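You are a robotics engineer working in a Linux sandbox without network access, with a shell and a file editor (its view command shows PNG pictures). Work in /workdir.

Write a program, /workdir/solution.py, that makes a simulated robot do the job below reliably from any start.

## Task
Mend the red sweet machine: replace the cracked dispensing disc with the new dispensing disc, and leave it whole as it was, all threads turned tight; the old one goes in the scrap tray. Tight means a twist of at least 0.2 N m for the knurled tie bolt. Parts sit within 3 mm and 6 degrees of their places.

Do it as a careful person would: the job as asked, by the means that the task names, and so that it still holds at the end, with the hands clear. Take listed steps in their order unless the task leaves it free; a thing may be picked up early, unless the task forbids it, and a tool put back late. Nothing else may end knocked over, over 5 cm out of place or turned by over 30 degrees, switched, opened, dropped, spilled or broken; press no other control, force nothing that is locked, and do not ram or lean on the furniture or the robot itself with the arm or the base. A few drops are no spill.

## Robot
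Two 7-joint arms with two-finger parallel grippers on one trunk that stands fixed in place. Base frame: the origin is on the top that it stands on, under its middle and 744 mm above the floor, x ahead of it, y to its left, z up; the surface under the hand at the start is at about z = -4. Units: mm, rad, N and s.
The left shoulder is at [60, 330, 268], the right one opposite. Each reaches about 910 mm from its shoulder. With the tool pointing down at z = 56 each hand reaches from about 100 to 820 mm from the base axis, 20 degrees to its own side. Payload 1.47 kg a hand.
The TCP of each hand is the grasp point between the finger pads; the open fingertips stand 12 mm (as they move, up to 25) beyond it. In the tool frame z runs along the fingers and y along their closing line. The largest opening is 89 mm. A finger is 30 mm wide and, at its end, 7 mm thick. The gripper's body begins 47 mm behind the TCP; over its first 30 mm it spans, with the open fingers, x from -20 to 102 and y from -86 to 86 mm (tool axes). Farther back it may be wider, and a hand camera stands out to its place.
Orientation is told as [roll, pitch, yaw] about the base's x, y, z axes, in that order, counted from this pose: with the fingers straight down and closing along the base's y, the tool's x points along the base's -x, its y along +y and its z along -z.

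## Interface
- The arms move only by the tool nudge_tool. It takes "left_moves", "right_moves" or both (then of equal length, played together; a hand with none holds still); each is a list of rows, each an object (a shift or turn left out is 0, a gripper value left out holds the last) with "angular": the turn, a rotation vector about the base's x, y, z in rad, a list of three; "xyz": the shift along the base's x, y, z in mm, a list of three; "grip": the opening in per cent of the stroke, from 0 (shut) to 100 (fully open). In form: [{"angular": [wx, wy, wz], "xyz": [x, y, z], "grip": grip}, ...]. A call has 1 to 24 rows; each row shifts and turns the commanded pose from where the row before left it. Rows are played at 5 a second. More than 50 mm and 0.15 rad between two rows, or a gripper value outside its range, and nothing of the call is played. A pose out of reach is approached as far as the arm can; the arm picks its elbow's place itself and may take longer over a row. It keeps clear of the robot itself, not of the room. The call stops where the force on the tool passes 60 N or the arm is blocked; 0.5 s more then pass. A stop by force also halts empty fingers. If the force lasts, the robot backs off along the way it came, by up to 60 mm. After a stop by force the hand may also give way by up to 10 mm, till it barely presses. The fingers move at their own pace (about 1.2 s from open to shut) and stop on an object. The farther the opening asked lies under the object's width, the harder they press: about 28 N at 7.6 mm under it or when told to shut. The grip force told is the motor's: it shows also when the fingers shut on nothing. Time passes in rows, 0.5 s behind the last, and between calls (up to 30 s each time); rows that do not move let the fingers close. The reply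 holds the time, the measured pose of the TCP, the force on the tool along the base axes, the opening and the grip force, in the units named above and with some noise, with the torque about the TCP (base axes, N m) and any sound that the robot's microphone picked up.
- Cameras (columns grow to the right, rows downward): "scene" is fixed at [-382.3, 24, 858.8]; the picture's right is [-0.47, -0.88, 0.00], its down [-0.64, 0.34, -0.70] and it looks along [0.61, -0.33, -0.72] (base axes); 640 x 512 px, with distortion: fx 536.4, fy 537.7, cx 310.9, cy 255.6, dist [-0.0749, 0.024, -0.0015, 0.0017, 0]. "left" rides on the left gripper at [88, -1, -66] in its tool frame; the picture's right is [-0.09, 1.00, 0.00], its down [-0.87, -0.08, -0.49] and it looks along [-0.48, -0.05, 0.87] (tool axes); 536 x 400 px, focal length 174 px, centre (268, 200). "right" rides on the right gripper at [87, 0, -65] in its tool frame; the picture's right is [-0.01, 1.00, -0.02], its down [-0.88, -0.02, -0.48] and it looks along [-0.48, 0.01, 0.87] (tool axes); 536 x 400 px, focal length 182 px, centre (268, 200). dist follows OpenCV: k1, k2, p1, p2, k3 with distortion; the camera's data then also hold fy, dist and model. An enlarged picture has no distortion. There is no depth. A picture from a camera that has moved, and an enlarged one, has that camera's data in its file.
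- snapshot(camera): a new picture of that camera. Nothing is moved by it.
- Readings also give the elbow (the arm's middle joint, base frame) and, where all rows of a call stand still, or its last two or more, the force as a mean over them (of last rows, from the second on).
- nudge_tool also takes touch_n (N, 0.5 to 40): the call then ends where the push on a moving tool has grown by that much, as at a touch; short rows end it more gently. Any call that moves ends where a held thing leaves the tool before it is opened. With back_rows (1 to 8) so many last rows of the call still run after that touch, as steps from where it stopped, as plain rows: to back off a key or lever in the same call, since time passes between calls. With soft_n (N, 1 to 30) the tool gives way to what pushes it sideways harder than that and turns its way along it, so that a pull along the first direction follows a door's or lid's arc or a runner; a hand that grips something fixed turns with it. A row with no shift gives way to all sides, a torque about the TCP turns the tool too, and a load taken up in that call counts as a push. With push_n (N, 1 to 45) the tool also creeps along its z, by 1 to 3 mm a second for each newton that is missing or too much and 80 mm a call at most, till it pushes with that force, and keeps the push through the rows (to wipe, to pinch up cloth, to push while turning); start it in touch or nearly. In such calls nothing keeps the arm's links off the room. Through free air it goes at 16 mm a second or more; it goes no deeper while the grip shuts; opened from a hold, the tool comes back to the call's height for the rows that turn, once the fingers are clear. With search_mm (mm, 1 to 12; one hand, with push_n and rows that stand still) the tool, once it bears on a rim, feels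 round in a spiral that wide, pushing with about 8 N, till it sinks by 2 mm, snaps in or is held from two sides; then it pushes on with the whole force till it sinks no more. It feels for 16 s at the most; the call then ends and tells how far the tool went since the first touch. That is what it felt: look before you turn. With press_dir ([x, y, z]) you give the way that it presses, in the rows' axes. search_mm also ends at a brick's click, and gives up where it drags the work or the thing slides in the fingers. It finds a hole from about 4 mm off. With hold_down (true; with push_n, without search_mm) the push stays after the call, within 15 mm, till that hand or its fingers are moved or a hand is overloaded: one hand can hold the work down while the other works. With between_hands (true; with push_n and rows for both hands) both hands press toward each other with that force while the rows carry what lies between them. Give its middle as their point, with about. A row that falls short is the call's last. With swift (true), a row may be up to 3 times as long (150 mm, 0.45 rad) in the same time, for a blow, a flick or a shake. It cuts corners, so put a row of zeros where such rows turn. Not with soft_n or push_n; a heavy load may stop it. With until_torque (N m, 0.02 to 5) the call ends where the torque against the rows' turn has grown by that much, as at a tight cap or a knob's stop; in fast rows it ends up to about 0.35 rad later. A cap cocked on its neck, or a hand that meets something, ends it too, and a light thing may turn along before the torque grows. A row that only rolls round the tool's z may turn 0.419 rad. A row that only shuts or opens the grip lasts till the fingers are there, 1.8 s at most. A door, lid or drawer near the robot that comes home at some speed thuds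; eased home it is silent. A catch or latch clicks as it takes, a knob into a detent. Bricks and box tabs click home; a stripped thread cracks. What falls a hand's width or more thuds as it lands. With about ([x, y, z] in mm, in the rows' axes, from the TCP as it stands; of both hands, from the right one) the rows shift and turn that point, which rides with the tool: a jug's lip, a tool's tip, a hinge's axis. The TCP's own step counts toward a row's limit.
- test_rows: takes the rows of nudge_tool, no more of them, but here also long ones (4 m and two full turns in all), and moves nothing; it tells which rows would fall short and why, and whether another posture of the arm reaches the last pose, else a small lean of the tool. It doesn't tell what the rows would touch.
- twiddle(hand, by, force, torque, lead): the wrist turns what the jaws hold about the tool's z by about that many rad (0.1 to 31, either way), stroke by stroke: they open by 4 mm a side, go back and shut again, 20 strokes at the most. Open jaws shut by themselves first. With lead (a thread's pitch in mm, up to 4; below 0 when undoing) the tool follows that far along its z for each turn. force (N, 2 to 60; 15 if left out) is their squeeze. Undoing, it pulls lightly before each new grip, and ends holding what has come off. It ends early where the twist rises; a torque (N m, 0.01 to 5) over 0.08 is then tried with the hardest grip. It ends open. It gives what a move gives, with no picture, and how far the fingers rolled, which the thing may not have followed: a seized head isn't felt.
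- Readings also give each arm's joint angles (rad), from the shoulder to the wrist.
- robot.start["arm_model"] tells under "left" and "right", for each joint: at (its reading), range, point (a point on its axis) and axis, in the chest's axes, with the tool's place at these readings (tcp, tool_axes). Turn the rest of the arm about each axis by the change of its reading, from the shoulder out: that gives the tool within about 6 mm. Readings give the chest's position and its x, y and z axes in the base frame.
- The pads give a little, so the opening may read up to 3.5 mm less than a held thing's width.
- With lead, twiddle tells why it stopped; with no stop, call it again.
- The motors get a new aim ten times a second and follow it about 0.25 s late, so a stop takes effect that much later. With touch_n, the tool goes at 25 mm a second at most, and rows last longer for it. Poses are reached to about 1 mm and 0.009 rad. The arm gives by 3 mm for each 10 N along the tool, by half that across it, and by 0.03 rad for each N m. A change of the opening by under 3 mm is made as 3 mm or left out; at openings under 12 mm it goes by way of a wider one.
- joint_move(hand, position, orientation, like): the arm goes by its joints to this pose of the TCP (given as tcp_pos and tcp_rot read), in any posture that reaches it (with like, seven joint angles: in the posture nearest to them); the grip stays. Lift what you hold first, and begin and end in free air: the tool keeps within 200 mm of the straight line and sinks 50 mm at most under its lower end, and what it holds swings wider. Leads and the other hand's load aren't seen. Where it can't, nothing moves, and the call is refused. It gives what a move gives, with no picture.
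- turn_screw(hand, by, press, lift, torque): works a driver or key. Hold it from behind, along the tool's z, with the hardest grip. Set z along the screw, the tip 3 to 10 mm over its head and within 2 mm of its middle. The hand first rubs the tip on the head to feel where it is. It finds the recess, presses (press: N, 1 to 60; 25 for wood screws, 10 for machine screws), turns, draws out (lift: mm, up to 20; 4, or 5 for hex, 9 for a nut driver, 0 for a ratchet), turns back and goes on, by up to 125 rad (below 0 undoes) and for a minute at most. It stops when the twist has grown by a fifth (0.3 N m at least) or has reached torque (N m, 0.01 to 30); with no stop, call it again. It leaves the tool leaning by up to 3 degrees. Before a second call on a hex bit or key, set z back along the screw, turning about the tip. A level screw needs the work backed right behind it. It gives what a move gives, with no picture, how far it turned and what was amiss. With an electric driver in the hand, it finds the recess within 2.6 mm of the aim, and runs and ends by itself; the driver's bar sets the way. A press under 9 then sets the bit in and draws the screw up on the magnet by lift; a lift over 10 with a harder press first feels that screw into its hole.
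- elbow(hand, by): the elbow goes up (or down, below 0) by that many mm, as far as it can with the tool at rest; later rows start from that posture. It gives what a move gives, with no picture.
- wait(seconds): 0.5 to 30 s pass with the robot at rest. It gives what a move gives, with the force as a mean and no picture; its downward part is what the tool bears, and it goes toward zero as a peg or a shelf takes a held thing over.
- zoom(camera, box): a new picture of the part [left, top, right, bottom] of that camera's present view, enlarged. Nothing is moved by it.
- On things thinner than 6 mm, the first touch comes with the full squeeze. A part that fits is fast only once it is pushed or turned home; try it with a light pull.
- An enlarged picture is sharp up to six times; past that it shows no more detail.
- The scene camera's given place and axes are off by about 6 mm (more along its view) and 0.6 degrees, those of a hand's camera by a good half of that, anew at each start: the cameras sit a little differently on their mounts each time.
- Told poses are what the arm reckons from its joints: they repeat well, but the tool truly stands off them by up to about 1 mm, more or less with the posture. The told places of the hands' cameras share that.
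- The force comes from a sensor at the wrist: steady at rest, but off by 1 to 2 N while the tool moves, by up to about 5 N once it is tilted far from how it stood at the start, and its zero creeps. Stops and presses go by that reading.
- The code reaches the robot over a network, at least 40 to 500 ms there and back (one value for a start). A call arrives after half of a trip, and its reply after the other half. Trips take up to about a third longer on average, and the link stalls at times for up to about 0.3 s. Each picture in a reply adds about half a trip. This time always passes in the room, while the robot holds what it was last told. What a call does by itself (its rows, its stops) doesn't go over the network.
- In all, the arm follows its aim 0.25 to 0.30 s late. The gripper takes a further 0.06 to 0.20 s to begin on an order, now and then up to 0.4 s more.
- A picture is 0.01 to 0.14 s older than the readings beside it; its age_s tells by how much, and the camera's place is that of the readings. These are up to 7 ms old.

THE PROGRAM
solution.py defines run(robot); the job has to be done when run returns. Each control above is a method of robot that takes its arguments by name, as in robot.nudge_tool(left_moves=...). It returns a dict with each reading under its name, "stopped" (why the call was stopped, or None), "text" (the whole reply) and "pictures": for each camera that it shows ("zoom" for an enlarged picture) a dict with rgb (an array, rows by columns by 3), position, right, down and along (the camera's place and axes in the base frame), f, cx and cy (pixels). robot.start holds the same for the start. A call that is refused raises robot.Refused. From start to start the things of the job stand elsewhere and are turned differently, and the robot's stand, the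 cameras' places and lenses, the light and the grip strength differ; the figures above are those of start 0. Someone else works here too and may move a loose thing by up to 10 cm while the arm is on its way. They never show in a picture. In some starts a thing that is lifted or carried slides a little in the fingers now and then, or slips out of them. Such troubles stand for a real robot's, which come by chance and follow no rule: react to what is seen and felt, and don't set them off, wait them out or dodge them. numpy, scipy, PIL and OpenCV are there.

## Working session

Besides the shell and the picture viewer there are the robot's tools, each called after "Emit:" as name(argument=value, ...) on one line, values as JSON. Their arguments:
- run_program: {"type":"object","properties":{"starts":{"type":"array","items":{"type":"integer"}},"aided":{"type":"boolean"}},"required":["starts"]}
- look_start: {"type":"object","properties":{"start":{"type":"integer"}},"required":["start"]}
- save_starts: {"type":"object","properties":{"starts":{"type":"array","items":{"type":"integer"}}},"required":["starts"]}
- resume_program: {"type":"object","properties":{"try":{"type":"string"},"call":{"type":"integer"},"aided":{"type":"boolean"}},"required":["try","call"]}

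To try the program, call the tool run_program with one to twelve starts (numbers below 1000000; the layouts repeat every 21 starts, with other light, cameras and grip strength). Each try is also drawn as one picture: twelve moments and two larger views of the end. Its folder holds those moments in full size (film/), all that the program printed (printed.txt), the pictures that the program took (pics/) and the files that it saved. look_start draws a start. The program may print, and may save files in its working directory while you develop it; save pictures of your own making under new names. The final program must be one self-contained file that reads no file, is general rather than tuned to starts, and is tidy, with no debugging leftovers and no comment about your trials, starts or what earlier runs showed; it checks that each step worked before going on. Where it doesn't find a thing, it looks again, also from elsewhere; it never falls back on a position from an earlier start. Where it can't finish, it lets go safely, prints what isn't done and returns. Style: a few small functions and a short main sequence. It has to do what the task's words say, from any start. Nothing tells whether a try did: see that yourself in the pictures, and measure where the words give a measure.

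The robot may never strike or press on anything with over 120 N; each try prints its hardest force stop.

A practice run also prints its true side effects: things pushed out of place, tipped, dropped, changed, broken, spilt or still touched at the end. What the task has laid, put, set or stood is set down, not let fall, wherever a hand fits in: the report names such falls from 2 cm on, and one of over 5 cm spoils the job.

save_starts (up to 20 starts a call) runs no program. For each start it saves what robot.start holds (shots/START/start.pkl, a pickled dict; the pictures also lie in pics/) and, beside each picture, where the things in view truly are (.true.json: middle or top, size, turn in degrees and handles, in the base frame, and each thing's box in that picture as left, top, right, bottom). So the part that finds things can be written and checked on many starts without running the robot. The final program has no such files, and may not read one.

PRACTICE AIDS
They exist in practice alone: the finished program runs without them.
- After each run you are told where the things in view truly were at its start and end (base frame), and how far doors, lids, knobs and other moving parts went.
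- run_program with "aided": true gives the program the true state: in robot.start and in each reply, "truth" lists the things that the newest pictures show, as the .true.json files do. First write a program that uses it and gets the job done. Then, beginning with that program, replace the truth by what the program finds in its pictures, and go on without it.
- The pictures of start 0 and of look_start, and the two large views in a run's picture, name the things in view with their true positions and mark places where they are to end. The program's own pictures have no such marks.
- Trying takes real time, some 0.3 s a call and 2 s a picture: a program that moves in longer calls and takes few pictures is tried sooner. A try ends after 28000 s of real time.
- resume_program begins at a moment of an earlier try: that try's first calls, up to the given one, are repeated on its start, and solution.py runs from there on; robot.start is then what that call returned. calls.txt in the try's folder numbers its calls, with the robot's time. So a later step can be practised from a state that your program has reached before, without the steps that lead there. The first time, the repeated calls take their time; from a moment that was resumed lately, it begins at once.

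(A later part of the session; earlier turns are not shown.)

```bash
cd /workdir && cat src/f_find.py src/g_work.py src/h_main.py
```

```text
# ---------------------------------------------------------------- finding things

def look_around(room):
    """Pictures all round from both hands, by rolling the wrists where they stand."""
    for _ in SIDES:
        arm, start = room.arm, room.arm.posture
        rolls = (start[6] + around(4)[1:] + PI) % (2 * PI) - PI
        room.views.append(arm.look())
        for roll in sorted(np.clip(rolls, -2.8, 2.8), key=lambda roll: -roll * start[6]):
            if room.passable(arm.posture, np.r_[start[:6], roll], arm.hand, -35) and arm.jump(np.r_[start[:6], roll]):
                room.views.append(arm.look())
        room.swap()


def vantages(place, distances, tilts, yaws=around(12)):
    """Tool poses that point at a place, each as a path of one step."""
    return np.array([[frame(place) @ spin(yaw) @ lean(tilt) @ DOWN @ frame(-distance * UP)]
                     for distance, tilt, yaw in product(distances, tilts, yaws)])


def find_table(room):
    def bears_robot(guesses):
        feet = (np.array([0, 60 + 330j, 60 - 330j]) - guesses[:, :2] @ [[1], [1j]]) * np.exp(-1j * guesses[:, 5:6])
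        return ((abs(feet.real) < TABLE[0] - 25) & (abs(feet.imag) < TABLE[1] - 25)).all(1)

    look_around(room)
    pose, _, score = search(room.views, room.table.outline, -5 * UP, (750, 750, 0, 0, 0, PI / 2, 0), 14, 5, bears_robot)
    if score < room.table.least:
        for arm in room.arm, room.idle:
            arm.nudge(20 * UP, (0, .1, 0))
        raise Trouble("the table's edges were not found")
    room.table.pose = pose


def find_on_table(room, thing, views, slack):
    """Search the free part of the table for a thing of unknown size."""
    def free(guesses):
        return (room.edge_gap(guesses[:, :3]) > border) & (room.distance(guesses[:, :3] + 8 * UP, [room.table]) > 12)

    reach, border = (780, 780, 6, 0, 0, thing.repeat / 2, .07), 1.3 * norm(thing.outline[:, 0, :2], axis=1).mean()
    pose, size, score = search(views, thing.outline, room.table.pose[:3, 3], reach, slack, 3, free)
    if score > thing.least * (1 if len(views) > 2 else 1.4):
        thing.pose, thing.size = pose, size


def look_for(room, machine):
    """Find the table, the wall behind it and everything that stands on it."""
    find_table(room)
    sought = {machine: 8, room.leaflet: 16, room.new: 5, room.tray: 8, room.stand: 6}
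    for thing, slack in sought.items():
        if thing.pose is None:
            find_on_table(room, thing, room.views, slack)
    laid_out = [thing.pose for thing in (machine, room.new, room.stand) if thing.pose is not None]
    room.wall.pose = room.table.pose @ spin(PI * (sum((inv(room.table.pose) @ pose)[1, 3] for pose in laid_out) > 0))
    zones = [room.table.pose @ frame((x, y, 0)) for x, y in product((-400, 0, 400), (-200, 200))]
    for zone in sorted(zones, key=lambda zone: -apart(zone, room.arm.tool) - apart(zone, room.idle.tool)):
        missing = [thing for thing in sought if thing.pose is None]
        if missing and apart(zone, room.idle.shoulder) < apart(zone, room.arm.shoulder):
            room.swap()
        if missing and room.visit(vantages(zone[:3, 3], (430, 520), (0, .3, .6))) is not None:
            room.views.append(room.arm.look())
            for thing in missing:
                find_on_table(room, thing, room.views[-1:], sought[thing])
    for thing in machine, room.new, room.tray:
        if thing.pose is None:
            raise Trouble(f"the {thing.name} was not found")
    stack_up(room)
    return True


def stack_up(room):
    """Take the parts' sizes and places, and the table's height, from the whole machine's."""
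    for part in room.parts:
        part.size = room.machine.size
        if part is not room.new:
            part.pose = room.home(part)
    room.bolt.pose[2, 3] -= THREAD
    for thing in room.table, room.tray, room.new:
        thing.pose[2, 3] = room.machine.pose[2, 3]


def adjust(views, thing, size_spread):
    """Fit a thing's pose and size, together with how the camera really sits, to views from several sides."""
    found = [locate([view], thing.edges(), (25, 25, 25, 0, 0, .3 * bool(thing.repeat))) for view in views]
    shown = [(view, thing.edges(change @ thing.pose)) for view, (change, score) in zip(views, found) if score > thing.least]
    if len(shown) < 4:
        raise Trouble(f"the {thing.name} was not seen from enough sides")

    def model(x):
        edges = placed(thing.outline * (thing.size + x[4]), frame(x[:3]) @ thing.pose @ spin(x[3]))
        return [(view, placed(edges, view.pose @ inv(view.pose @ frame(x[5:8], x[8:])))) for view, _ in shown]

    spread = np.array([9, 9, 9, .1 * bool(thing.repeat), size_spread] + [3] * 3 + [.006] * 3)
    x = refine(model, spread, (3, 4, 3, 2), shown)
    thing.pose, thing.size = frame(x[:3]) @ thing.pose @ spin(x[3]), thing.size + x[4]
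    return frame(x[5:8], x[8:])


def calibrate(room, thing, size_spread=0):
    """Measure a thing from near and far and from all round, and so correct the working arm's camera."""
    arm, views = room.arm, []
    top, first = thing.pose[:3, 3] + thing.outline[:, 0, 2].max() * thing.size * UP, yaw_of(arm.tool)
    for turn, distance, tilt in ((0, 230, .2), (1, 45, .1), (2, 120, .7), (3.1, 140, -.15), (4.1, 45, .2), (5.2, 110, -.1)):
        if room.visit(vantages(top, [distance], (tilt, tilt + .15), first + turn + np.linspace(-.5, .5, 5))) is None:
            room.visit(vantages(top, (distance, distance + 30), (tilt, .3)))
        views.append(arm.look(thing.edges(), 15))
    arm.camera_fix = adjust(views, thing, size_spread)


def measure(room, thing, reach=12, twist=.25):
    """Look closely at a thing where it is thought to be, and correct its pose. False if it isn't there."""
    edges, depth = thing.edges(), 5 * (thing is not room.tray)
    if thing is room.bolt:  # its shaft may be hidden, and it is too thin to tell its distance
        edges, depth = edges[edges[:, 0, 2] > thing.pose[2, 3] - 16 * (not room.fitted(thing))], 0
    if thing is room.plate and apart(thing.pose, room.collar.pose) < 30:  # the collar hides its rim
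        edges = np.vstack([edges[norm(thing.outline[:, 0, :2], axis=1) < 44], room.collar.edges()])
    bounds = reach, reach, depth, 0, 0, twist * bool(thing.repeat)
    change, score = locate([room.arm.look(edges, reach)], edges, bounds, 2.5 * thing.loose, thing.loose)
    if score < 1.3 * thing.least:
        return False
    thing.pose = change @ thing.pose
    if thing in room.parts[1:] and abs(thing.pose[2, 3] - room.home(thing)[2, 3]) < 4:
        follow(room, thing)
    return True


def follow(room, part):
    """Correct the machine's place by that of a part that sits in it."""
    off = part.pose[:2, 3] - room.machine.pose[:2, 3]
    play = min(.6, norm(off) / 2) if part.repeat else 4
    for thing in room.pile(room.machine.pose)[1:]:
        if thing is not part:
            thing.pose[:2, 3] += off * max(0, 1 - play / (norm(off) + 1e-9))


def inspect(room, thing, **options):
    """Go over a thing and measure it."""
    top = thing.edges()[:, 0]
    middle = np.r_[top[:, :2].mean(0), top[:, 2].max()]
    return room.visit(vantages(middle, (110, 160), (.1, .4, .7))) is not None and measure(room, thing, **options)


def look_from_three_sides(room, thing, pose, distance, margin):
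    """Views of a place where a thing may be, without the edges of the parts that are accounted for."""
    edges, views = thing.edges(pose), []
    if apart(pose, room.arm.shoulder) > max(650, apart(pose, room.idle.shoulder)):
        room.change_arms()
    paths = vantages(edges[:, 0].mean(0), (distance, 1.3 * distance), (-.45, -.2, .1)) @ lean(distance / 800)
    for side in around(3) + rng.uniform(0, 2 * PI):
        room.visit(paths, extra=np.resize(np.add.outer((0, 1, 2), -4 * np.cos(around(12) - side)), len(paths)))
        views.append(room.arm.look(edges, margin))
        for part in set(room.parts) - {thing}:
            views[-1].erase(part.edges())
    return views


def study(room, part, rough):
    """Look closely at a part that may lie any way up. Gives the agreement, its pose, and if it is askew and upturned."""
    views, fits = look_from_three_sides(room, part, rough, 140, 25), []
    if max(apart(view.pose, views[0].pose) for view in views) < 50:
        return 0, rough, False, False
    for view in views:
        view.pose = inv(rough) @ view.pose
    heights = part.outline[:, 0, 2] * part.size
    flip = frame((heights.min() + heights.max()) * UP) @ lean(PI)
    for outline, face in product([part.outline, *part.underside], (np.eye(4), flip)):
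        change, score = locate(views, placed(outline * part.size, face), (12, 12, 12, .3, .3, part.repeat / 2), 4, 1)
        fits.append((score, change @ face))
    score, best = max(fits, key=lambda fit: fit[0])
    crown, pose = part.edges(best)[heights > heights.max() - 1], rough @ best
    if part in (room.plate, room.old, room.new) and pose[2, 2] > 0 and locate(views, crown, (1, 1, 1, 0, 0, 0))[1] < .15:
        pose = pose @ frame(heights.min() * UP) @ lean(PI)  # what shows is its underside
    if part is room.globe and (inv(pose) @ raised(room.arm.shoulder, 500))[2, 3] < 0:
        pose = pose @ flip  # its two ends are alike
    heading, tilt, roll = Rotation.from_matrix(pose[:3, :3]).as_euler("ZYZ")
    askew = abs(tilt - part.rest[1]) > .06
    pose = frame(pose[:3, 3]) @ spin(heading) @ lean(tilt if askew else part.rest[1]) @ spin(roll * (part is not room.bolt))
    return score, pose, askew, bool(tilt > 2.1) and len(part.holds) > 1


def find_again(room, thing):
    """Search for a thing that has fallen or been moved, zone by zone outward from where it was."""
    def free(guesses):
        return room.distance(guesses[:, :3], [thing, room.tray, *room.pile(room.machine.pose)]) > 0

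    last, above, best = thing.pose, 32 * bool(thing.tumble), 1.3 * thing.least
    places = moved(np.array(list(product(range(-480, 481, 320), (-280, 0, 280), [0.]))), room.table.pose)
    zones = [thing.lying(place, yaw_of(last)) for place in (np.r_[last[:2, 3], places[0, 2]], *places)]
    reach = 170, 170, 1.1 * above, thing.tumble, thing.tumble, thing.repeat / 2
    for zone in sorted(zones + ([room.home(thing)] if thing.tumble else []), key=lambda zone: apart(zone, last)):
        zone = raised(zone, above)
        views = look_from_three_sides(room, thing, zone, 280, 200)
        change, score = locate(views, thing.edges(zone) * [[1], [1], [0]], reach, 7, 1 + thing.loose, free)
        found = change @ zone, False, False
        if score > 1.3 * thing.least and thing.tumble:
            score, *found = study(room, thing, found[0])
        if score > best:
            best, (thing.pose, thing.askew, thing.upturned) = score, found
        if best > 1.7 * thing.least:
            break
    if thing.pose is last:
        raise Trouble(f"the {thing.name} is lost")
    thing.lost = not (thing.askew or inspect(room, thing))


def make_sure(room, thing, **options):
    if not inspect(room, thing, **options):
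        find_again(room, thing)


def measure_held(room, part):
    """See how the carried part has slid or turned between the pads."""
    tool = room.arm.tool
    view = room.arm.look(part.edges(tool @ part.held), 8)
    pads, reach = frame(turn=(PI / 2, 0, 0)), (12, 12, 1, 0, 0, .25)
    if part is room.bolt:  # only a slide along it shows
        pads, reach = inv(part.held), (0, 0, 10, 0, 0, 0)
    view.pose = pads @ inv(tool) @ view.pose
    change, score = locate([view], part.edges(pads @ part.held), reach)
    if score > 1.3 * part.least:
        part.held = inv(pads) @ change @ pads @ part.held
    elif part is not room.bolt:
        raise Trouble(f"the {part.name} hangs askew")


# ---------------------------------------------------------------- moving parts

def parking(room, part, toward=None):
    """Poses for a part on bare table, roomy and near the machine."""
    grid = np.array([(x, y, 0.) for x, y in product(range(-640, 640, 20), range(-400, 401, 20))])
    spots, busy = moved(grid, room.table.pose), np.ones(len(grid))
    for view in room.views:
        pixels, _, seen = view.trace(np.stack([spots, 0 * spots + UP, 0 * spots + UP], 1))
        clutter = cv2.blur(view.strength + (view.rgb.min(2) > 235) * np.float32(.05), (41, 41))
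        busy = np.where(seen, np.minimum(busy, clutter[tuple(pixels.astype(int).T[::-1])]), busy)
    outs = [norm(spots[:, :2] - arm.shoulder[:2, 3], axis=1) for arm in (room.arm, room.idle)]
    gap = np.min([room.distance(spots + 12 * UP, (room.table, part)), room.edge_gap(spots) - 15, outs[1] - 110], 0)
    costs = (norm(spots - (room.machine.pose if toward is None else toward)[:3, 3], axis=1) + 4 * np.maximum(0, 110 - gap)
             + 2 * np.maximum(0, abs(outs[0] - 430) - 150) + 3000 * np.minimum(busy, .1))
    costs[gap < 80], chosen = np.inf, []
    while len(chosen) < 10 and np.isfinite(costs).any():
        chosen.append(spots[costs.argmin()])
        costs[norm(spots - chosen[-1], axis=1) < 70] = np.inf
    pose = frame((55 * (part is room.bolt), 0, 0)) @ part.lying(0 * UP, 0)
    if part.upturned:  # on its edge, so that it sinks onto its underside as the fingers leave
        pose = lean(1.15 if part is room.collar else PI / 2)
        pose = raised(pose, -part.balls(pose)[:, 2].min())
    return [(frame(spot) @ spin(yaw) @ pose, rank * .25) for rank, spot in enumerate(chosen) for yaw in around(8) + rank]


def descents(part, poses):
    """The paths by which the tool brings a part down to these poses and then leaves it."""
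    heights = np.linspace(part.lift, 0, 5)
    return np.stack([raised(poses, height) for height in heights] + [part.backed(poses, way) for way in heights[2::-2]], 1)


def loaded_hand(part, grasp):
    return np.vstack([hand_balls(part.opening), part.balls(inv(grasp))])


def best_goal(room, part, grasp, goals):
    """Of the (pose, cost) goals, the handiest for this grasp: its cost, its pose and the posture above it."""
    poses, extra = map(np.array, zip(*goals))
    postures, costs = room.entries(descents(part, poses @ grasp), loaded_hand(part, grasp), room.pile(poses[0]) + [part])
    best = np.argmin(costs + extra)
    return costs[best] + extra[best], poses[best], postures[best]


def pickups(room, part):
    """The ways to take hold of a part, handiest first: (cost, posture above it, its turn, hold, grasp)."""
    any_side = part.upturned or part.askew and not part.repeat or part is room.bolt and room.fitted(part)
    turns = np.array([spin(angle) for angle in around(18 if any_side else 1)])
    side, found = part.askew * rng.normal(UP, (.5, .5, 0)) / 6, []
    for part.hold in range(len(part.holds) if part.askew else 1):
        for grasp in part.grasps:
            poses = part.pose @ turns @ grasp
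            postures, costs = room.entries(descents(part, poses)[:, ::-1], hand_balls(part.opening), room.pile(part.pose), 24)
            costs += 4 * np.arctan2(norm(grasp[:2, 2]), abs(grasp[2, 2])) - poses[:, :3, 3] @ side
            found += [(*way, part.hold, grasp) for way in zip(costs, postures, turns) if way[0] < np.inf]
    return sorted(found, key=lambda way: way[0])


def plan_move(room, part, goals):
    """A grasp that suits both ends: (posture above the part, its turn, hold, grasp, goal, posture above the goal) or None."""
    plans = []
    for cost, posture, turn, part.hold, grasp in pickups(room, part)[:150]:
        more, goal, above = best_goal(room, part, grasp, goals)
        if more < np.inf:
            plans.append((cost + more, posture, turn, part.hold, grasp, goal, above))
        if len(plans) * len(goals) > 150:
            break
    return min(plans, key=lambda plan: plan[0])[1:] if plans else None


def descend(arm, part, pose):
    """Bring the open fingers around a part, by touch once they are close."""
    arm.glide(part.backed(pose, 80 if part.askew else 22), opening=part.opening)
    if arm.glide(pose, pace=4, touch_n=4):
        if norm((arm.tool - pose)[:3, 3]) > 4 + 5 * part.upturned:
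            part.lost = True
            raise Trouble(f"the fingers met something on their way to the {part.name}")
        arm.glide(part.backed(arm.tool, 2))


def pick(room, part, grasp):
    """From above a part: go down, take it and lift it."""
    arm = room.arm
    descend(arm, part, part.pose @ grasp)
    slack = arm.read("force")[2]
    arm.grip(0)
    if abs(arm.opening - part.width) > 2.9 + 2 * part.askew + 12 * part.upturned:
        part.lost = True
        raise Trouble(f"the fingers did not close on the {part.name}")
    part.held, arm.load, start = inv(arm.tool) @ part.pose, part, arm.tool
    part.held[1, 3] = inv(grasp)[1, 3]
    arm.nudge(10 * UP)
    if slack - arm.read("force")[2] > 12:
        arm.glide(start, pace=4)
        let_go(room, part, part.pose)
        raise Trouble(f"the {part.name} is caught")
    arm.glide(raised(start, part.lift), pace=14)


def let_go(room, part, pose):
    """Open, draw back, and note where the part now is. One that was turned over has to be looked for."""
    clear = part.backed(room.arm.tool, 110)
    room.arm.grip(part.opening)
    part.pose, part.lost, part.askew, part.upturned, part.hold = pose, part.upturned, False, False, 0
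    room.arm.glide(clear, pace=30)


def lay_down(room, goal, leeway=22):
    """Set the carried part down by touch, unless it lands more than `leeway` too high."""
    arm, part = room.arm, room.arm.load
    pose = goal @ inv(part.held)
    arm.glide(raised(pose, 45), pace=30)
    if not arm.nudge(-85 * UP, pace=3, touch_n=3) or arm.tool[2, 3] > pose[2, 3] + leeway:
        raise Trouble(f"the place for the {part.name} is not as it was seen")
    let_go(room, part, goal)


def seat(room, goal):
    """Lower the carried part into the machine by touch, feeling around where it lands too high."""
    arm, part = room.arm, room.arm.load
    measure_held(room, part)
    pose = goal @ inv(part.held)
    arm.glide(raised(pose, part.rise * part.size + 6), pace=30)
    for k in range(16):
        aim = pose[:2, 3] + .7 * np.sqrt(k) * np.array([np.cos(2.4 * k), np.sin(2.4 * k)])
        arm.nudge(np.r_[aim - arm.tool[:2, 3], 0])
        arm.nudge((pose[2, 3] - 5 - arm.tool[2, 3]) * UP, pace=2, touch_n=3)
        if arm.tool[2, 3] < pose[2, 3] + 3.5:
            return let_go(room, part, goal)
        arm.nudge(3 * UP)
    raise Trouble(f"the {part.name} does not go into its seat")


def confirm(room, part):
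    part.lost = not measure(room, part)
    if part.lost:
        raise Trouble(f"the {part.name} is not where it should be")


def recover(room, here):
    """After a mishap: get the hand clear, and put down what it still holds, at a free place or just `here`."""
    arm, part = room.arm, room.arm.load
    if part:
        under = arm.tool @ part.held
        part.pose, part.lost = part.lying(np.r_[under[:2, 3], room.table.pose[2, 3]], yaw_of(under)), True
        if room.fitted(part):
            part.pose = room.home(part)
    if not arm.holding:
        arm.grip(np.clip(arm.opening + 13, 24, 89))
    for _ in range(5):
        if min(room.distance(moved(arm.hand[:, :3], arm.tool), [room.wall]) - arm.hand[:, 3]) < 15:
            arm.nudge(40 * UP, pace=15)
    if arm.holding:
        elsewhere = [goal for goal in parking(room, part) if apart(goal[0], part.pose) > 100]
        cost, goal, above = best_goal(room, part, inv(part.held), elsewhere)
        if here or cost == np.inf:
            arm.nudge(-400 * UP, pace=4, touch_n=3)
            return let_go(room, part, part.pose)
        room.travel(above)
        lay_down(room, goal, 50)


def move(room, part, targets):
    """Bring a part to one of targets(), or else to a better place on the table. True once it is there."""
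    if part.lost:
        find_again(room, part)
    goals = (lambda: parking(room, part)) if part.askew else targets
    plan = plan_move(room, part, goals())
    if not plan:
        room.change_arms()
        plan = plan_move(room, part, goals())
    direct = bool(plan) and not part.askew
    plan = plan or plan_move(room, part, parking(room, part, targets()[0][0]))
    if not plan:
        part.lost, part.askew = part.askew, True
        return False
    if room.arm.camera_fix is None and not part.askew:
        make_sure(room, part, reach=20)
        calibrate(room, part)
        return False
    posture, turn, part.hold, grasp, goal, above = plan
    part.pose = part.pose @ turn
    room.travel(posture)
    if not part.askew:
        confirm(room, part)
    pick(room, part, grasp)
    room.travel(above)
    fitting = apart(goal, room.machine.pose) < 30
    (seat if fitting else lay_down)(room, goal)
    if part.lost:
        return False
    confirm(room, part)
    square = part is room.bolt or abs(yaw_of(inv(goal) @ part.pose)) < .07
    return square and abs(part.pose[2, 3] - goal[2, 3]) < 3.5 if fitting else direct


def take_off(room, part):
    return move(room, part, lambda: parking(room, part))


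def fit(room, part):
    turns = around(18 if part is room.bolt else 3 if part is room.new else 1)
    return move(room, part, lambda: [(room.home(part) @ spin(turn), 0) for turn in turns])


def scrap(room, part):
    make_sure(room, room.tray)
    move(room, part, lambda: [(room.tray.pose @ frame((x, 0, 4)) @ spin(yaw), abs(x) / 15)
                              for x, yaw in product((0, -15, 15), around(18))])
    make_sure(room, room.tray)
    return all(abs((inv(room.tray.pose) @ part.pose)[:3, 3]) < (35, 25, 13))


def note_turn_of(room, part):
    """See how a part is turned in the machine. The collar is turned like the plate, the new disc like the old."""
    make_sure(room, part, twist=part.repeat / 2)
    for each in part, room.new if part is room.old else room.collar:
        each.yaw = yaw_of(part.pose)
        if room.fitted(each):
            each.pose = frame(each.pose[:3, 3]) @ spin(each.yaw)
    return True


# ---------------------------------------------------------------- the thread

def reach_knob(room, sense):
    """Put the open fingers around the knob from above. Gives the turn that one stroke can make."""
    arm, bolt = room.arm, room.bolt
    grasp = frame((fingertip(bolt.width) + 2.5) * UP) @ DOWN
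    if room.lid.lost:
        find_again(room, room.lid)
    for stroke in sense * np.array([5.6, 4.5, 3, 1.5]):
        turns = [spin(yaw) for yaw in around(36)]
        paths = [[raised(bolt.pose @ turn @ grasp, height) for height in (100, 50)]
                 + [bolt.pose @ turn @ spin(roll) @ grasp for roll in np.linspace(0, stroke, 14)] for turn in turns]
        chosen = room.visit(paths, hand_balls(bolt.opening), room.pile(bolt.pose))
        if chosen is not None:
            confirm(room, room.lid)
            bolt.pose[:2, 3] = room.machine.pose[:2, 3]
            descend(arm, bolt, bolt.pose @ turns[chosen] @ grasp)
            return stroke
    room.change_arms()
    calibrate(room, room.lid)
    raise Trouble("the knob was out of reach")


def strokes(room, sense):
    """Take hold of the knob for stroke after stroke. Gives each stroke's turn, and the turns made before it."""
    arm, bolt = room.arm, room.bolt
    longest = reach_knob(room, sense)
    start, turns = arm.tool, 0
    for stroke in [sense * 1.5] + [longest] * int(5 + 7 * 2 * PI / abs(longest)):  # a quarter turn centres the knob
        arm.grip(0)
        yield stroke * UP, turns
        arm.grip(bolt.opening)
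        made = (sense * (yaw_of(arm.tool) - yaw_of(start)) + .6) % (2 * PI) - .6
        turns += made / (2 * PI)
        arm.nudge(0 * UP, -sense * made * UP, swing=.41)
        arm.glide(raised(start, sense * min(THREAD, turns)))


def wind(arm, stroke, turns, **options):
    """One stroke along the thread. The first one presses on the knob."""
    if turns:
        return arm.nudge(stroke / (2 * PI), stroke, **options)
    return arm.nudge(0 * UP, stroke, push_n=HOLD_DOWN, **options)


def unscrew(room, bolt):
    """Turn the bolt out till a light pull meets nothing."""
    arm = room.arm
    for stroke, turns in strokes(room, 1):
        if turns > 4.5:
            level, slack = arm.tool, arm.read("force")[2]
            arm.nudge(5 * UP)
            pull = slack - arm.read("force")[2]
            arm.glide(level)
            if pull < 3:
                let_go(room, bolt, room.home(bolt))
                return True
        wind(arm, stroke, turns, swing=.41 if turns else .14)
    let_go(room, bolt, bolt.pose)
    return False


def tighten(room, bolt):
    """Screw the bolt in and twist it tight. Where its thread does not take, set it in anew."""
    arm, snug = room.arm, False
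    for stroke, turns in strokes(room, -1):
        if snug and turns < 3:
            break
        if snug and twist_tight(arm):
            let_go(room, bolt, raised(room.home(bolt), -THREAD))
            return True
        snug = not snug and wind(arm, stroke, turns, swing=.3 if turns < 3.5 else .14, until_torque=.13)
    let_go(room, bolt, bolt.pose)
    if snug:
        unscrew(room, bolt)
    fit(room, bolt)
    return False


def twist_tight(arm):
    """Twist till the wrist feels ample torque. Where the pads slip first, what they still hold has to be enough."""
    zero = arm.read("wrist_torque")[2]
    return (arm.nudge(0 * UP, -.7 * UP, swing=.03, push_n=HOLD_DOWN, until_torque=1.7 * TIGHT)
            or arm.read("wrist_torque")[2] - zero > 1.2 * TIGHT
            or arm.call("twiddle", hand=arm.side, by=.4, force=60, torque=1.1 * TIGHT, lead=1))


# ---------------------------------------------------------------- the job

def ease(room):
    """From how many sides the working arm gets at the knob, the new disc and the tray."""
    return np.prod([.1 + np.isfinite(room.entries(vantages(raised(thing.pose, 30)[:3, 3], (20, 100), (0, .6)),
                                                  hand_balls(40), room.pile(thing.pose))[1]).mean()
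                    for thing in (room.bolt, room.bolt, room.new, room.tray)])


def size_up(room, machine):
    """Leave the work to the handier arm, and measure the machine with its camera."""
    room.change_arms()
    first = ease(room)
    room.change_arms()
    if ease(room) < first:
        room.swap()
    calibrate(room, machine, .05)
    stack_up(room)
    for thing in room.new, room.tray:
        make_sure(room, thing, reach=20)
    return True


def persist(room, step, thing):
    """Take a step till it has worked, clearing up after each mishap."""
    room.arm.missed, room.idle.missed = [], []
    for _ in range(12):
        try:
            if step(room, thing):
                return True
        except Trouble as trouble:
            print(f"Trying again: {trouble}.")
            for here in False, False, True:
                with suppress(Trouble):
                    recover(room, here)
                    break
    return False


def run(robot):
    room = Room(robot)
    bolt, lid, globe, collar, plate, old, new = room.parts
    steps = [(look_for, room.machine), (size_up, room.machine), (unscrew, bolt),
             (take_off, bolt), (take_off, lid), (take_off, globe), (note_turn_of, plate),
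             (take_off, collar), (take_off, plate), (note_turn_of, old), (scrap, old),
             *((fit, part) for part in (new, plate, collar, globe, lid, bolt)), (tighten, bolt)]
    while steps and persist(room, *steps[0]):
        steps.pop(0)
    for step, thing in steps:
        print("Not done:", step.__name__.replace("_", " "), "the", thing.name)
```

View /tmp/m.png

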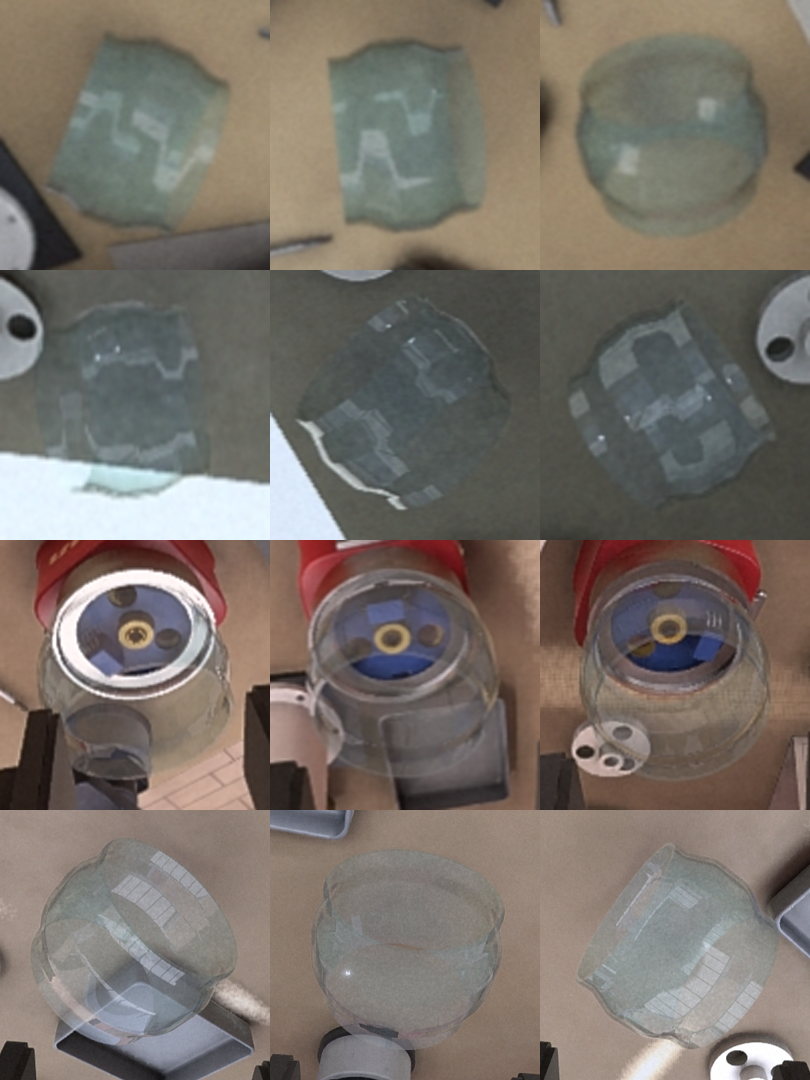

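```bash
cd /workdir && cat dev/build.sh dev/hook.py dev/limit.py dev/fall.py dev/upset.py dev/ev.sh dev/rescore.py; ls runs | tail -25
```

```text
cd /workdir; cat src/*.py > solution.py; [ "$1" = clean ] || cat dev/hook.py "$@" >> solution.py; python3 -m py_compile solution.py && wc -l solution.py


# ==== development logging
import time as _time, pickle as _pickle, traceback as _tb
np.set_printoptions(suppress=True, precision=2, linewidth=220)
_L = open("log.txt", "w"); _T = {}; _S = dict(n=0, t=0, pic=0); _STATES = {}; _HELD = {}
_N = {"tie bolt": "knurled tie bolt", "lid": "sweet machine lid", "globe": "sweet machine globe", "collar": "globe collar", "brush plate": "brush plate",
      "cracked disc": "cracked dispensing disc", "new disc": "new dispensing disc", "machine": "sweet machine lid", "scrap tray": "scrap tray"}
def _log(*a): print(f"{_S['n']:3d} {_S['t']:6.1f}", *a, file=_L, flush=True)
class _Robot:
    def __init__(s, r): s.r = r; s.start = r.start; s.Refused = r.Refused
    def __getattr__(s, name):
        def f(**k):
            try: r = getattr(s.r, name)(**k)
            except s.Refused as e:
                _log("  REFUSED", name, np.array(k.get("like", 0)), np.array(k.get("position", 0)), str(e)[:300]); raise
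            _S['n'] += 1; _S['t'] = r.get('t', _S['t'])
            for t in r.get('truth', []): _T[t['name']] = t
            if name not in ('zoom', 'snapshot'):
                side = k.get('hand') or ('left' if 'left_moves' in k else 'right' if 'right_moves' in k or 'room' not in _S else _S['room'].arm.side); rows = k.get(side + '_moves', [])
                g = lambda x: np.array(r[side + '_' + x])
                what = f"{len(rows)}r {sum(np.array(x.get('xyz', [0, 0, 0.])) for x in rows).round(1)} {sum(x.get('angular', [0, 0, 0.])[2] for x in rows):.2f}" if rows else g('joint angles')
                _log("   .", name[:5], side[0], what, {a: b for a, b in k.items() if a.endswith(('_n', 'torque', '_mm'))} or '', '>', g('tcp_pos'), 'F', g('force'), 'T', g('wrist_torque'), 'w', g('grip_width'), r['stopped'] or '', r.get('heard') or '')
                if 'like' in k and abs(g('joint angles') - k['like']).max() > .1: _log('   . dev', round(abs(g('joint angles') - k['like']).max(), 2), g('joint angles') - k['like'], g('tcp_pos') - k['position'])
                if 'search_mm' in k or name == 'twiddle': _log('   . TEXT', [l for l in r['text'].split('\n') if not l.startswith(('left_', 'right_', 'chest', 't:'))])
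            return r
        return f
def _err(thing):
    t = _T.get(_N.get(thing.name))
    if not t or thing.pose is None: return ''
    if thing.name == 'machine': return f"err {thing.pose[:3, 3] - [*t['centre'][:2], _T.get('sweet machine body', t)['foot_top_z'][0]]} size {_T.get('knurled tie bolt', t)['size'][2] / 139.2:.3f}"
    z = [b[0][2, 3] + s * b[1][2] for b in thing.blocks for s in (-1, 1)]
    c = moved(np.array([0, 0, (min(z) + max(z)) / 2 * thing.size]), thing.pose)
    return f"err {c - np.array(t.get('centre') or t['top'])} true yaw {t.get('yaw')} tilt {t.get('tilt')} z {t.get('foot_top_z')}"
def _wrap(name):
    g = globals()[name]
    def f(room, *a, **k):
        th = a[0] if a and isinstance(a[0], Thing) else None
        if name in ('take_off', 'fit', 'scrap', 'unscrew', 'tighten', 'note_turn_of'):
            _log('=====', name, th.name if th else '')
            _STATES[_S['n']] = dict(side=room.arm.side, fix={x.side: x.camera_fix for x in (room.arm, room.idle)}, things={t.name: {q: getattr(t, q, None) for q in ('pose', 'size', 'yaw')} for t in room.things})
            _STATES[_S['n']] = _pickle.loads(_pickle.dumps(_STATES[_S['n']])); _pickle.dump(_STATES, open('states.pkl', 'wb'))
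        before = None if th is None or th.pose is None else th.pose.copy(); held = th.held.copy() if name == 'measure_held' else None
        c = _time.process_time(); r = g(room, *a, **k); c = _time.process_time() - c
        if name in ('measure', 'calibrate', 'find_on_table', 'find_again') and th.pose is not None:
            _log(name, th.name, r, f"score {_S.get('score', 0):.2f}", th.pose[:3, 3], f"yaw {np.degrees(yaw_of(th.pose)):.1f} size {th.size:.3f}", '' if before is None else f"moved {th.pose[:3, 3] - before[:3, 3]}", _err(th), f"cpu {c:.1f}")
        elif name == 'find_on_table': _log(name, th.name, 'NONE', _S.get('score'))
        if name == 'calibrate': _log('camera', room.arm.camera_fix[:3, 3], np.degrees(Rotation.from_matrix(room.arm.camera_fix[:3, :3]).as_rotvec()))
        if name == 'measure_held':
            p, arm = th, room.arm; keep = p.pose; p.pose = arm.tool @ p.held
            _log('held', p.name, None, f"score {_S['score']:.2f}", p.pose[:3, 3] - (arm.tool @ held)[:3, 3], np.degrees([np.arccos(min(1, p.pose[2, 2]))]), _err(p)); p.pose = keep
            _HELD[_S['n']] = dict(name=p.name, tool=arm.tool, held=held, size=p.size, w=arm.opening, truth=_T.get(_N[p.name]), fix=arm.camera_fix); _pickle.dump(_HELD, open('held.pkl', 'wb'))
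        return r
    f.__name__ = name; globals()[name] = f
_nudge = Arm.nudge
def _nudged(a, shift, turn=(0, 0, 0), **k):
    q, T = a.posture[None], a.tool; r = _nudge(a, shift, turn, **k); room = _S.get('room')
    if norm(turn) > 1 and r: return r
    for f in np.linspace(0, 1, 12)[1:]:
        P = a.tool if norm(turn) < 1 else frame(turn=np.multiply(turn, f)) @ T; P[:3, 3] = T[:3, 3] * (1 - f) + f * a.tool[:3, 3]; q = a.steer(q, P, 3)[0]
    d = np.ptp(a.balls(np.array([q[0], a.posture]), a.hand)[0][:, :25], axis=0).max()
    g = room.clearance(a.posture[None], hand_balls(30), [t for t in room.things if t.name != 'robot']).min() if room and room.arm is a and room.wall.pose is not None else 99
    if d > 25 or g < 0: _log(f'DRIFT {d:.0f} gap {g:.0f}', q[0], a.posture)
    return r
Arm.nudge = _nudged
_init = Room.__init__
def _inited(s, r): _init(s, r); _S['room'] = s
Room.__init__ = _inited
_search = search
def search(*a, **k):
    r = _search(*a, **k); _S['score'] = r[2]; return r
for _n in ('take_off', 'fit', 'scrap', 'unscrew', 'tighten', 'note_turn_of', 'measure', 'calibrate', 'find_on_table', 'find_again', 'measure_held'): _wrap(_n)
_print = print
def print(*a, **k):
    _print(*a, **k)
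    if 'file' not in k: _log('PRINT', *a)
_run = run
def run(robot):
    try: _run(_Robot(robot))
    except Exception as e: _log('CRASH', _tb.format_exc()); _print('CRASH', repr(e)[:150])
    for n, t in _T.items():
        if n in _N.values() or 'body' in n: _log('end', n, t.get('centre'), t.get('yaw'), t.get('tilt'), t.get('foot_top_z'))
    _print('calls', _S['n'], 't', _S['t'], 'cpu', round(_time.process_time()))
_attempt = move; _C = dict(n=0)
def move(*a):
    _C['n'] += 1
    if _S['n'] > 620 or _C['n'] > 21: raise RuntimeError('budget')
    return _attempt(*a)
_call = Arm.call
def _limited(a, *b, **k):
    if _S['n'] > 640 or _S['n'] > 200 and _C['n'] == 0: raise RuntimeError('budget')
    return _call(a, *b, **k)
Arm.call = _limited

# ---- practice: let parts fall and let the real recovery run
_R = np.random.default_rng(); _D = []; _arm = dict(n=0)
_pick0 = pick; _plan0 = plan_move
def plan_move(*a):
    _arm['plan'] = _plan0(*a)
    if not _arm['plan']: _log('NOPLAN', a[1].name)
    return _arm['plan']
def _drop(room, part, grasp):
    arm = room.arm; u = _R.random(); w = min(89, part.width + 20) / .89; key = f"{arm.side}_moves"
    fitting = apart(_arm['plan'][3], room.machine.pose) < 30
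    if _R.random() < _FLIP and not fitting and part not in (room.bolt, room.lid, room.globe):
        _pick0(room, part, grasp); spot = _arm['plan'][3][:3, 3] if part is not room.old else parking(room, part)[0][0][:3, 3]
        room.visit([[frame(spot + 130 * UP) @ spin(y) @ lean(1.85) @ DOWN @ spin(r)] for y in around(12) for r in (0, PI)])
        arm.load = None; back = (-45 * arm.tool[:3, 2] * (1, 1, 0)).tolist()
        arm.call("nudge_tool", **{key: [dict(grip=70), dict(xyz=back), dict(xyz=back)]}); return 'flip'
    if u < .4 and room.fitted(part):
        descend(arm, part, part.pose @ grasp); arm.grip(0); k = int(_R.integers(4, 9)); how = f'lift{k}'
        arm.call("nudge_tool", **{key: [dict(xyz=[0, 0, 13], **({'grip': w} if i == k else {})) for i in range(min(9, k + 2))]})
    else:
        _pick0(room, part, grasp); a = arm.tool[:3, 3]; above = _arm['plan'][4]; b = arm.frames(above[None])[0, 8, :3, 3]
        if fitting:
            room.travel(above); arm.load = None
            d = (a - b) * (1, 1, 0); d *= 100 / norm(d); arm.nudge(d); d = -d; n = 5
        else:
            d = (b - a) * (1, 1, 0); d *= min(1, 130 / norm(d)); n = int(norm(d) / 25) + 1; arm.load = None
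        k = int(_R.integers(0, n)); how = f"{'to' if fitting else 'from'}{k}/{n}"
        arm.call("nudge_tool", **{key: [dict(xyz=(d / n).tolist(), **({'grip': w} if i == k else {})) for i in range(min(n, k + 3))]})
    return how
_FLIP = 0; _WHEN = set(_R.choice(np.arange(1, 13), 3, replace=False, p=np.array([1, 1, 1, 4, 3, 3, 2, 2, 2, 1, 1, 1]) / 22)); _seen = []
def pick(room, part, grasp):
    k = (part.name, _S.get('step'))
    if k in _seen or (_seen.append(k) or len(_seen) not in _WHEN):
        if part.askew: _log('PICK askew', part.name, 'upturned' * part.upturned, np.degrees(np.arccos(-(part.pose @ grasp)[2, 2])), _err(part))
        return _pick0(room, part, grasp)
    how = _drop(room, part, grasp); room.arm.grip(0); room.arm.load, part.held = part, inv(grasp); _log('DROP', part.name, how)
    raise Trouble('dropped on purpose')
_persist = persist
def persist(room, step, thing): _S['step'] = step.__name__; return _persist(room, step, thing)
_three = look_from_three_sides
def look_from_three_sides(room, p, pose, distance, margin):
    V = _three(room, p, pose, distance, margin)
    _D.append(dict(name=p.name, call=_S['n'], pose=pose, distance=distance, truth=dict(_T), things={x.name: (None if x.pose is None else x.pose.copy(), x.size) for x in room.things},
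                   shots=[dict(rgb=cv2.imencode('.png', v.rgb)[1], f=v.f, centre=v.centre, pose=v.pose.copy(), clear=np.packbits(v.clear)) for v in V])); _pickle.dump(_D, open('looks.pkl', 'wb'))
    return V
_study = study
def study(room, part, rough):
    wide = _S['score']; r = _study(room, part, rough); keep = part.pose; part.pose = r[1]; _D[-1]['rough'] = rough; _pickle.dump(_D, open('looks.pkl', 'wb'))
    _log('study', part.name, f'wide {wide:.2f} close {r[0]:.2f} tilt {np.degrees(np.arccos(np.clip(r[1][2, 2], -1, 1))):.0f}', r[2:], _err(part)); part.pose = keep
    return r
_call = Arm.call
def _limited(a, *b, **k):
    if _S['n'] > 620: raise RuntimeError('budget')
    return _call(a, *b, **k)
Arm.call = _limited

_WHEN = set()
def _upset(room, part, tilt):
    global parking
    keep = parking; P = lean(tilt); P = raised(P, -part.balls(P)[:, 2].min())
    def parking(room, part, toward=None):
        return [(frame(g[:3, 3]) @ spin(y) @ P @ spin(r), c + 9 * _R.random()) for g, c in keep(room, part)[:48:8] for y in around(8) for r in around(4)]
    part.askew = True; holds = part.holds; part.holds = [(w, p[abs(p[:, 2, 2]) < .8][:4]) for w, p in holds]
    try: move(room, part, lambda: keep(room, part))
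    except Trouble as t: _log('upset:', t)
    finally: parking = keep; part.holds = holds
    if room.arm.load: let_go(room, part, room.arm.tool @ part.held)
    _log('DROP', part.name, 'upset'); part.lost = True; part.pose = part.lying(np.r_[part.pose[:2, 3], room.table.pose[2, 3]], 0); recover(room, False)
_mv = move
def move(*a):
    _arm['n'] += 1
    if _arm['n'] > 5: return False
    return _mv(*a)
def _run(robot):
    room = Room(robot)
    for s in (look_for, room.machine), (size_up, room.machine), (unscrew, room.bolt): persist(room, *s)
    for part, tilt in (room.new, 2.), (room.bolt, 0), (room.lid, 0), (room.globe, PI / 2), (room.collar, 2.), (room.plate, 2.):
        _arm['n'] = 0
        if part is room.collar: persist(room, note_turn_of, room.plate)
        if tilt: _upset(room, part, tilt)
        _arm['n'] = 0; _log('PRINT', part.name, 'OK' if persist(room, take_off, part) else 'FAILED')
# events of a run from the first mishap on
sed -n '/DROP\|PRINT/,$p' runs/$1/log.txt | grep 'DROP\|PRINT\|study\|PICK\|NOPLAN\|REFUSED\|DRIFT\|CRASH\|False score' | grep -v 'Not done\|on purpose' | sed 's/size [0-9.]*//; s/cpu.*//; s/  */ /g; s/np\.\|Trying again: //g; s/true yaw [-0-9.]* //' | cut -d' ' -f2- | cut -c1-140 | uniq -f2 | head -${2:-40}
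exec(open('/workdir/dev/lib.py').read()); cv2.setNumThreads(1)
for L in looks(sys.argv[1]):
    if 'rough' not in L: continue
    room,p=lroom(L)
    def look_from_three_sides(*a):
        V=[lv(s) for s in L['shots']]
        for v in V:
            for q in set(room.parts)-{p}: v.erase(q.edges())
        return V
    r=study(room,p,L['rough']); t=L['truth'][NAMES[p.name]]; e=norm(mid(p,r[1])-t['centre'])
    print(p.name.split()[-1],'TRUE' if e<8 else 'false','%.2f'%r[0],L['id'][4:],round(np.degrees(np.arccos(min(1,r[1][2,2])))),t['tilt'] if e<8 else '')
027_start10
027_start12
027_start18
027_start2
027_start6
028_start100
028_start101
028_start102
028_start103
028_start104
028_start105
028_start106
028_start107
028_start108
028_start109
028_start111
028_start112
029_start106
029_start113
029_start114
029_start115
029_start116
029_start117
029_start118
029_start120
```

```bash
cd /workdir && cat dev/lib.py dev/both.sh dev/mock2.py
```

```text
import sys,glob,time; sys.path.insert(0,'/workdir/dev')
import util
from PIL import Image
for f in sorted(glob.glob('/workdir/src/*.py')): exec(compile(open(f).read(),f,'exec'))
np.set_printoptions(suppress=True,precision=2,linewidth=220)
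def sviews(s):
    V,T,L=util.survey(s); T={**util.truth(s),**T}
    return [View(c) for c in V if c['cam']!='scene'],T,L
def gpose(g): return frame(g[:3],g[3]*UP)@np.diag([g[4]]*3+[1])
def overlay(v,Es,k=1):
    im=cv2.resize((255*(v.rgb/255.)**.75).astype(np.uint8),None,fx=k,fy=k,interpolation=cv2.INTER_CUBIC)
    for E,col in zip(Es,[(0,255,0),(0,255,255),(255,0,255),(255,255,0),(0,0,255),(255,255,255)]*3):
        p,_,s=v.trace(E)
        for u,w in p[s]: cv2.circle(im,(int((u+.5)*k),int((w+.5)*k)),1,col,-1)
    return im
def sheet(ims,cols,out='/tmp/m.png',scale=1):
    h=max(i.shape[0] for i in ims); w=max(i.shape[1] for i in ims)
    ims=[np.pad(i,((0,h-i.shape[0]),(0,w-i.shape[1]),(0,0))) for i in ims]
    ims=ims+[ims[0]*0]*(-len(ims)%cols)
    m=np.vstack([np.hstack(ims[i:i+cols]) for i in range(0,len(ims),cols)])
    Image.fromarray(cv2.resize(m,None,fx=scale,fy=scale,interpolation=cv2.INTER_AREA)).save(out)
import fit0
def zv(n):
    r,k=n.split('/'); return View(fit0.corr(util.load(f'/workdir/runs/{r}_start10/pics/{k}_zoom.png'),np.load('/workdir/dev/cal10.npy')))
import json,os,pickle
def rpics(run,kind='zoom'):
    d=glob.glob(f'/workdir/runs/{run}')[0]; return sorted(glob.glob(f'{d}/pics/*_{kind}.png'),key=lambda p:int(os.path.basename(p).split('_')[0]))
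def rv(p): return View(util.load(p))
def bycall(run):
    """call number -> picture path"""
    d=glob.glob(f'/workdir/runs/{run}')[0]; L=[l.split() for l in open(d+'/calls.txt')]
    return dict(zip([int(l[0]) for l in L if l[3]=='zoom'],rpics(run)))
import re
def events(run):
    """measure/held events of a logged run: dicts with call, name, view (calibrated), true centre, yaw"""
    d=glob.glob(f'/workdir/runs/{run}')[0]; P=bycall(run); S=pickle.load(open(d+'/states.pkl','rb')); out=[]; side=None
    last=S[max(S)]; st=util.load(d+'/pics/000_left.png')
    for l in open(d+'/log.txt'):
        w=l.split()
        if len(w)>4 and w[2]=='.' and w[3] not in('dev','TEXT'): side={'l':'left','r':'right'}[w[4]]; width=float(re.search(r' w (\S+)',l).group(1))
        m=re.match(r' *(\d+) +\S+ (measure|held) (.*?) (True|False|None|[\d.]+) ',l)
        if not m or int(m.group(1)) not in P: continue
        A=[np.array(a.replace(',',' ').split(),float) for a in re.findall(r'\[([^\]]*)\]',l)]
        v=rv(P[int(m.group(1))]); v.raw=v.pose.copy(); fx=last['fix'][side]
        if fx is not None: v.pose=v.pose@fx
        e=dict(call=int(m.group(1)),kind=m.group(2),name=m.group(3),view=v,A=A,line=l,size=last['things']['machine']['size'],side=side,width=width,run=run)
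        t=re.search(r'true yaw (\S+) tilt (\S+)',l)
        if t: e['tyaw']=np.radians(float(t.group(1))); e['tilt']=float(t.group(2))
        if e['kind']=='measure':
            e['pos']=A[0]; e['yaw']=np.radians(float(re.search(r' yaw (\S+)',l).group(1)))
            if t: e['true']=A[0]-A[2]
        out.append(e)
    return out
PARTS={p.name:p for p in machine_parts()}
class FakeR:
    class Refused(Exception): pass
    def __init__(s,start): s.start=start
def putq(a,q,w=None):
    T=a.frames(np.array(q)[None])[0,8]; a.reply=dict(a.reply); k=a.side
    a.reply.update({k+'_joint angles':np.array(q),k+'_tcp_pos':T[:3,3],k+'_tcp_rot':Rotation.from_matrix((T@DOWN)[:3,:3]).as_euler('xyz')})
    if w is not None: a.reply[k+'_grip_width']=w
def room_at(run,call):
    d=glob.glob(f'/workdir/runs/{run}')[0]; S=pickle.load(open(d+'/states.pkl','rb')); st=S[max([k for k in S if k<=call] or [min(S)])]
    room=Room(FakeR(util.start(int(d.split('start')[-1])%21)))
    if room.arm.side!=st['side']: room.arm,room.idle=room.idle,room.arm
    for t in room.things:
        for k,v in st['things'][t.name].items(): setattr(t,k,v)
    for a in room.arm,room.idle: a.camera_fix=st['fix'][a.side]
    for l in open(d+'/log.txt'):
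        w=l.split()
        if len(w)>4 and w[3]=='joint' and int(w[0])<=call: putq(room.arm if w[4]==room.arm.side[0] else room.idle,np.array(re.search(r'\[([^\]]*)\]',l).group(1).split(),float),float(re.search(r' w (\S+)',l).group(1)))
    return room
def why(room,q,hand=None,touched=(),n=3):
    hand=room.arm.hand if hand is None else hand; c,r=room.arm.balls(np.array(q)[None],hand); out=[]; N=len(ARM_BALLS)
    links=np.r_[room.arm.links,np.full(len(hand),8)]; tips=(links==8)&~np.isin(np.arange(len(links))-N,range(FINGERS,HAND))
    for t in room.things:
        if t.pose is None or t is room.arm.load: continue
        g=t.distance(c[0])-r; g[links<=1]=999
        if t in touched: g[tips]=999
        out.append((round(float(g.min())),t.name,int(g.argmin())))
    o,ro=room.idle.balls(room.idle.posture[None],room.idle.hand); g=separations(c,r,o,ro)[0].min(1)-20; out.append((round(float(g.min())),'idle',int(g.argmin())))
    g=separations(c,r,c[:,:N],r[:N])[0]; g[~(links[:,None]-room.arm.links>2)]=999; out.append((round(float(g.min())),'own',tuple(map(int,np.unravel_index(g.argmin(),g.shape)))))
    g=(np.minimum(q-room.arm.low,room.arm.high-q)-.12)*200; out.append((round(g.min()),'limit',int(g.argmin())+1))
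    return sorted(out,key=lambda x:x[0])[:n]
def drops(pattern):
    out=[]
    for f in sorted(glob.glob(f'/workdir/runs/{pattern}/drops.pkl')):
        for k,d in enumerate(pickle.load(open(f,'rb'))): d['id']=f.split('/')[-2].replace('_start','.')+'.'+str(k); d['truth']=d['shots'][-1]['truth']; out.append(d)
    return out
def sv(s):
    P=s['pose']; v=View(dict(rgb=cv2.imdecode(s['rgb'],1),f=s['f'],cx=s['centre'][0],cy=s['centre'][1],position=P[:3,3],right=P[:3,0],down=P[:3,1],along=P[:3,2]))
    f=hand_balls(s['w'])[:IN_SIGHT]; v.hide(moved(f[:,:3],s['tool']),f[:,3]); return v
def label(im,t): return cv2.putText(im,t,(5,28),0,.9,(255,255,0),2)
def looks(pat):
    for d in sorted(glob.glob(f'/workdir/runs/{pat}/looks.pkl')):
        for k,L in enumerate(pickle.load(open(d,'rb'))): L['id']=d.split('/')[-2].replace('_start','/')+f'#{k}'; yield L
def lv(s):
    v=View(dict(rgb=cv2.imdecode(s['rgb'],1),f=s['f'],cx=s['centre'][0],cy=s['centre'][1],position=s['pose'][:3,3],right=s['pose'][:3,0],down=s['pose'][:3,1],along=s['pose'][:3,2]))
    v.clear=np.unpackbits(s['clear'])[:v.clear.size].reshape(v.clear.shape)>0; v.strength*=v.clear; return v
def lroom(L):
    room=Room(FakeR(util.start(0)))
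    for t in room.things: t.pose,t.size=L['things'][t.name]
    return room,[t for t in room.things if t.name==L['name']][0]
NAMES={"tie bolt":"knurled tie bolt","lid":"sweet machine lid","globe":"sweet machine globe","collar":"globe collar","brush plate":"brush plate","cracked disc":"cracked dispensing disc","new disc":"new dispensing disc"}
def mid(p,pose):
    z=[b[0][2,3]+s*b[1][2] for b in p.blocks for s in(-1,1)]; return moved(np.array([0,0,(min(z)+max(z))/2*p.size]),pose)
export OMP_NUM_THREADS=1 OPENBLAS_NUM_THREADS=1
f=$1; shift; printf '%s\n' "$@" | xargs -P2 -n1 python3 $f 2>&1 | sort -n -s -k1,1 | grep -v -e Gimbal -e "^  " | sed "s/<Trying again: the arm does not get into the posture that it needs.>/!/g" | cut -c1-330
"""dry run with every part falling askew once"""
main=__name__; __name__='x'; exec(open('/workdir/dev/mock.py').read())
TILTS={'tie bolt':[70,105],'lid':[20,30],'globe':[90,15],'collar':[180,53],'brush plate':[162,150],'cracked disc':[180,149],'new disc':[149,180]}
def find_again(room,p):
    t=np.radians(ST.pop('tilt',None) or (90 if p is room.collar else np.degrees(p.rest[1]))); up=bool(t>2.2)
    R=spin(rng.uniform(0,7))@lean(t); p.pose=frame(np.r_[p.pose[:2,3],room.table.pose[2,3]-p.balls(R)[:,2].min()])@R
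    p.lost,p.askew,p.upturned=False,up or abs(t-p.rest[1])>.06,up
    if p is room.globe and (inv(p.pose) @ raised(room.arm.shoulder, 500))[2, 3] < 0: p.pose=p.pose@frame(83*UP)@lean(PI)
_mv=move; done=set()
def move(room,p,tg):
    if p not in done and not room.fitted(p) or p is room.old and p not in done:
        done.add(p); p.lost=True; ST['tilt']=TILTS[p.name][ST['s']%2]; ST['log']+=' [%d]'%ST['tilt']
        if p is room.old: p.pose=parking(room,p)[0][0]
    return _mv(room,p,tg)
_ld=lay_down
def lay_down(room,goal,*a):
    if room.arm.load.upturned: ST['log']+='(%d,%d)'%(np.degrees(np.arccos(goal[2,2])),np.degrees(np.arcsin(-room.arm.tool[2,2])))
    _ld(room,goal,*a)
s=int(sys.argv[1]); ST.update(s=s,jumps=0,path=0,log=''); t=time.time()
def print(*a,**k):
    if k: __builtins__.print(*a,**k)
    else: ST['log']+=' <'+' '.join(a)+'>'
run(Fake(util.survey(s)[2][0])); L=ST['log']
print(s,L[L.find(' ['):].split('> <Not')[0],'cpu',round(time.time()-t),flush=True)
```

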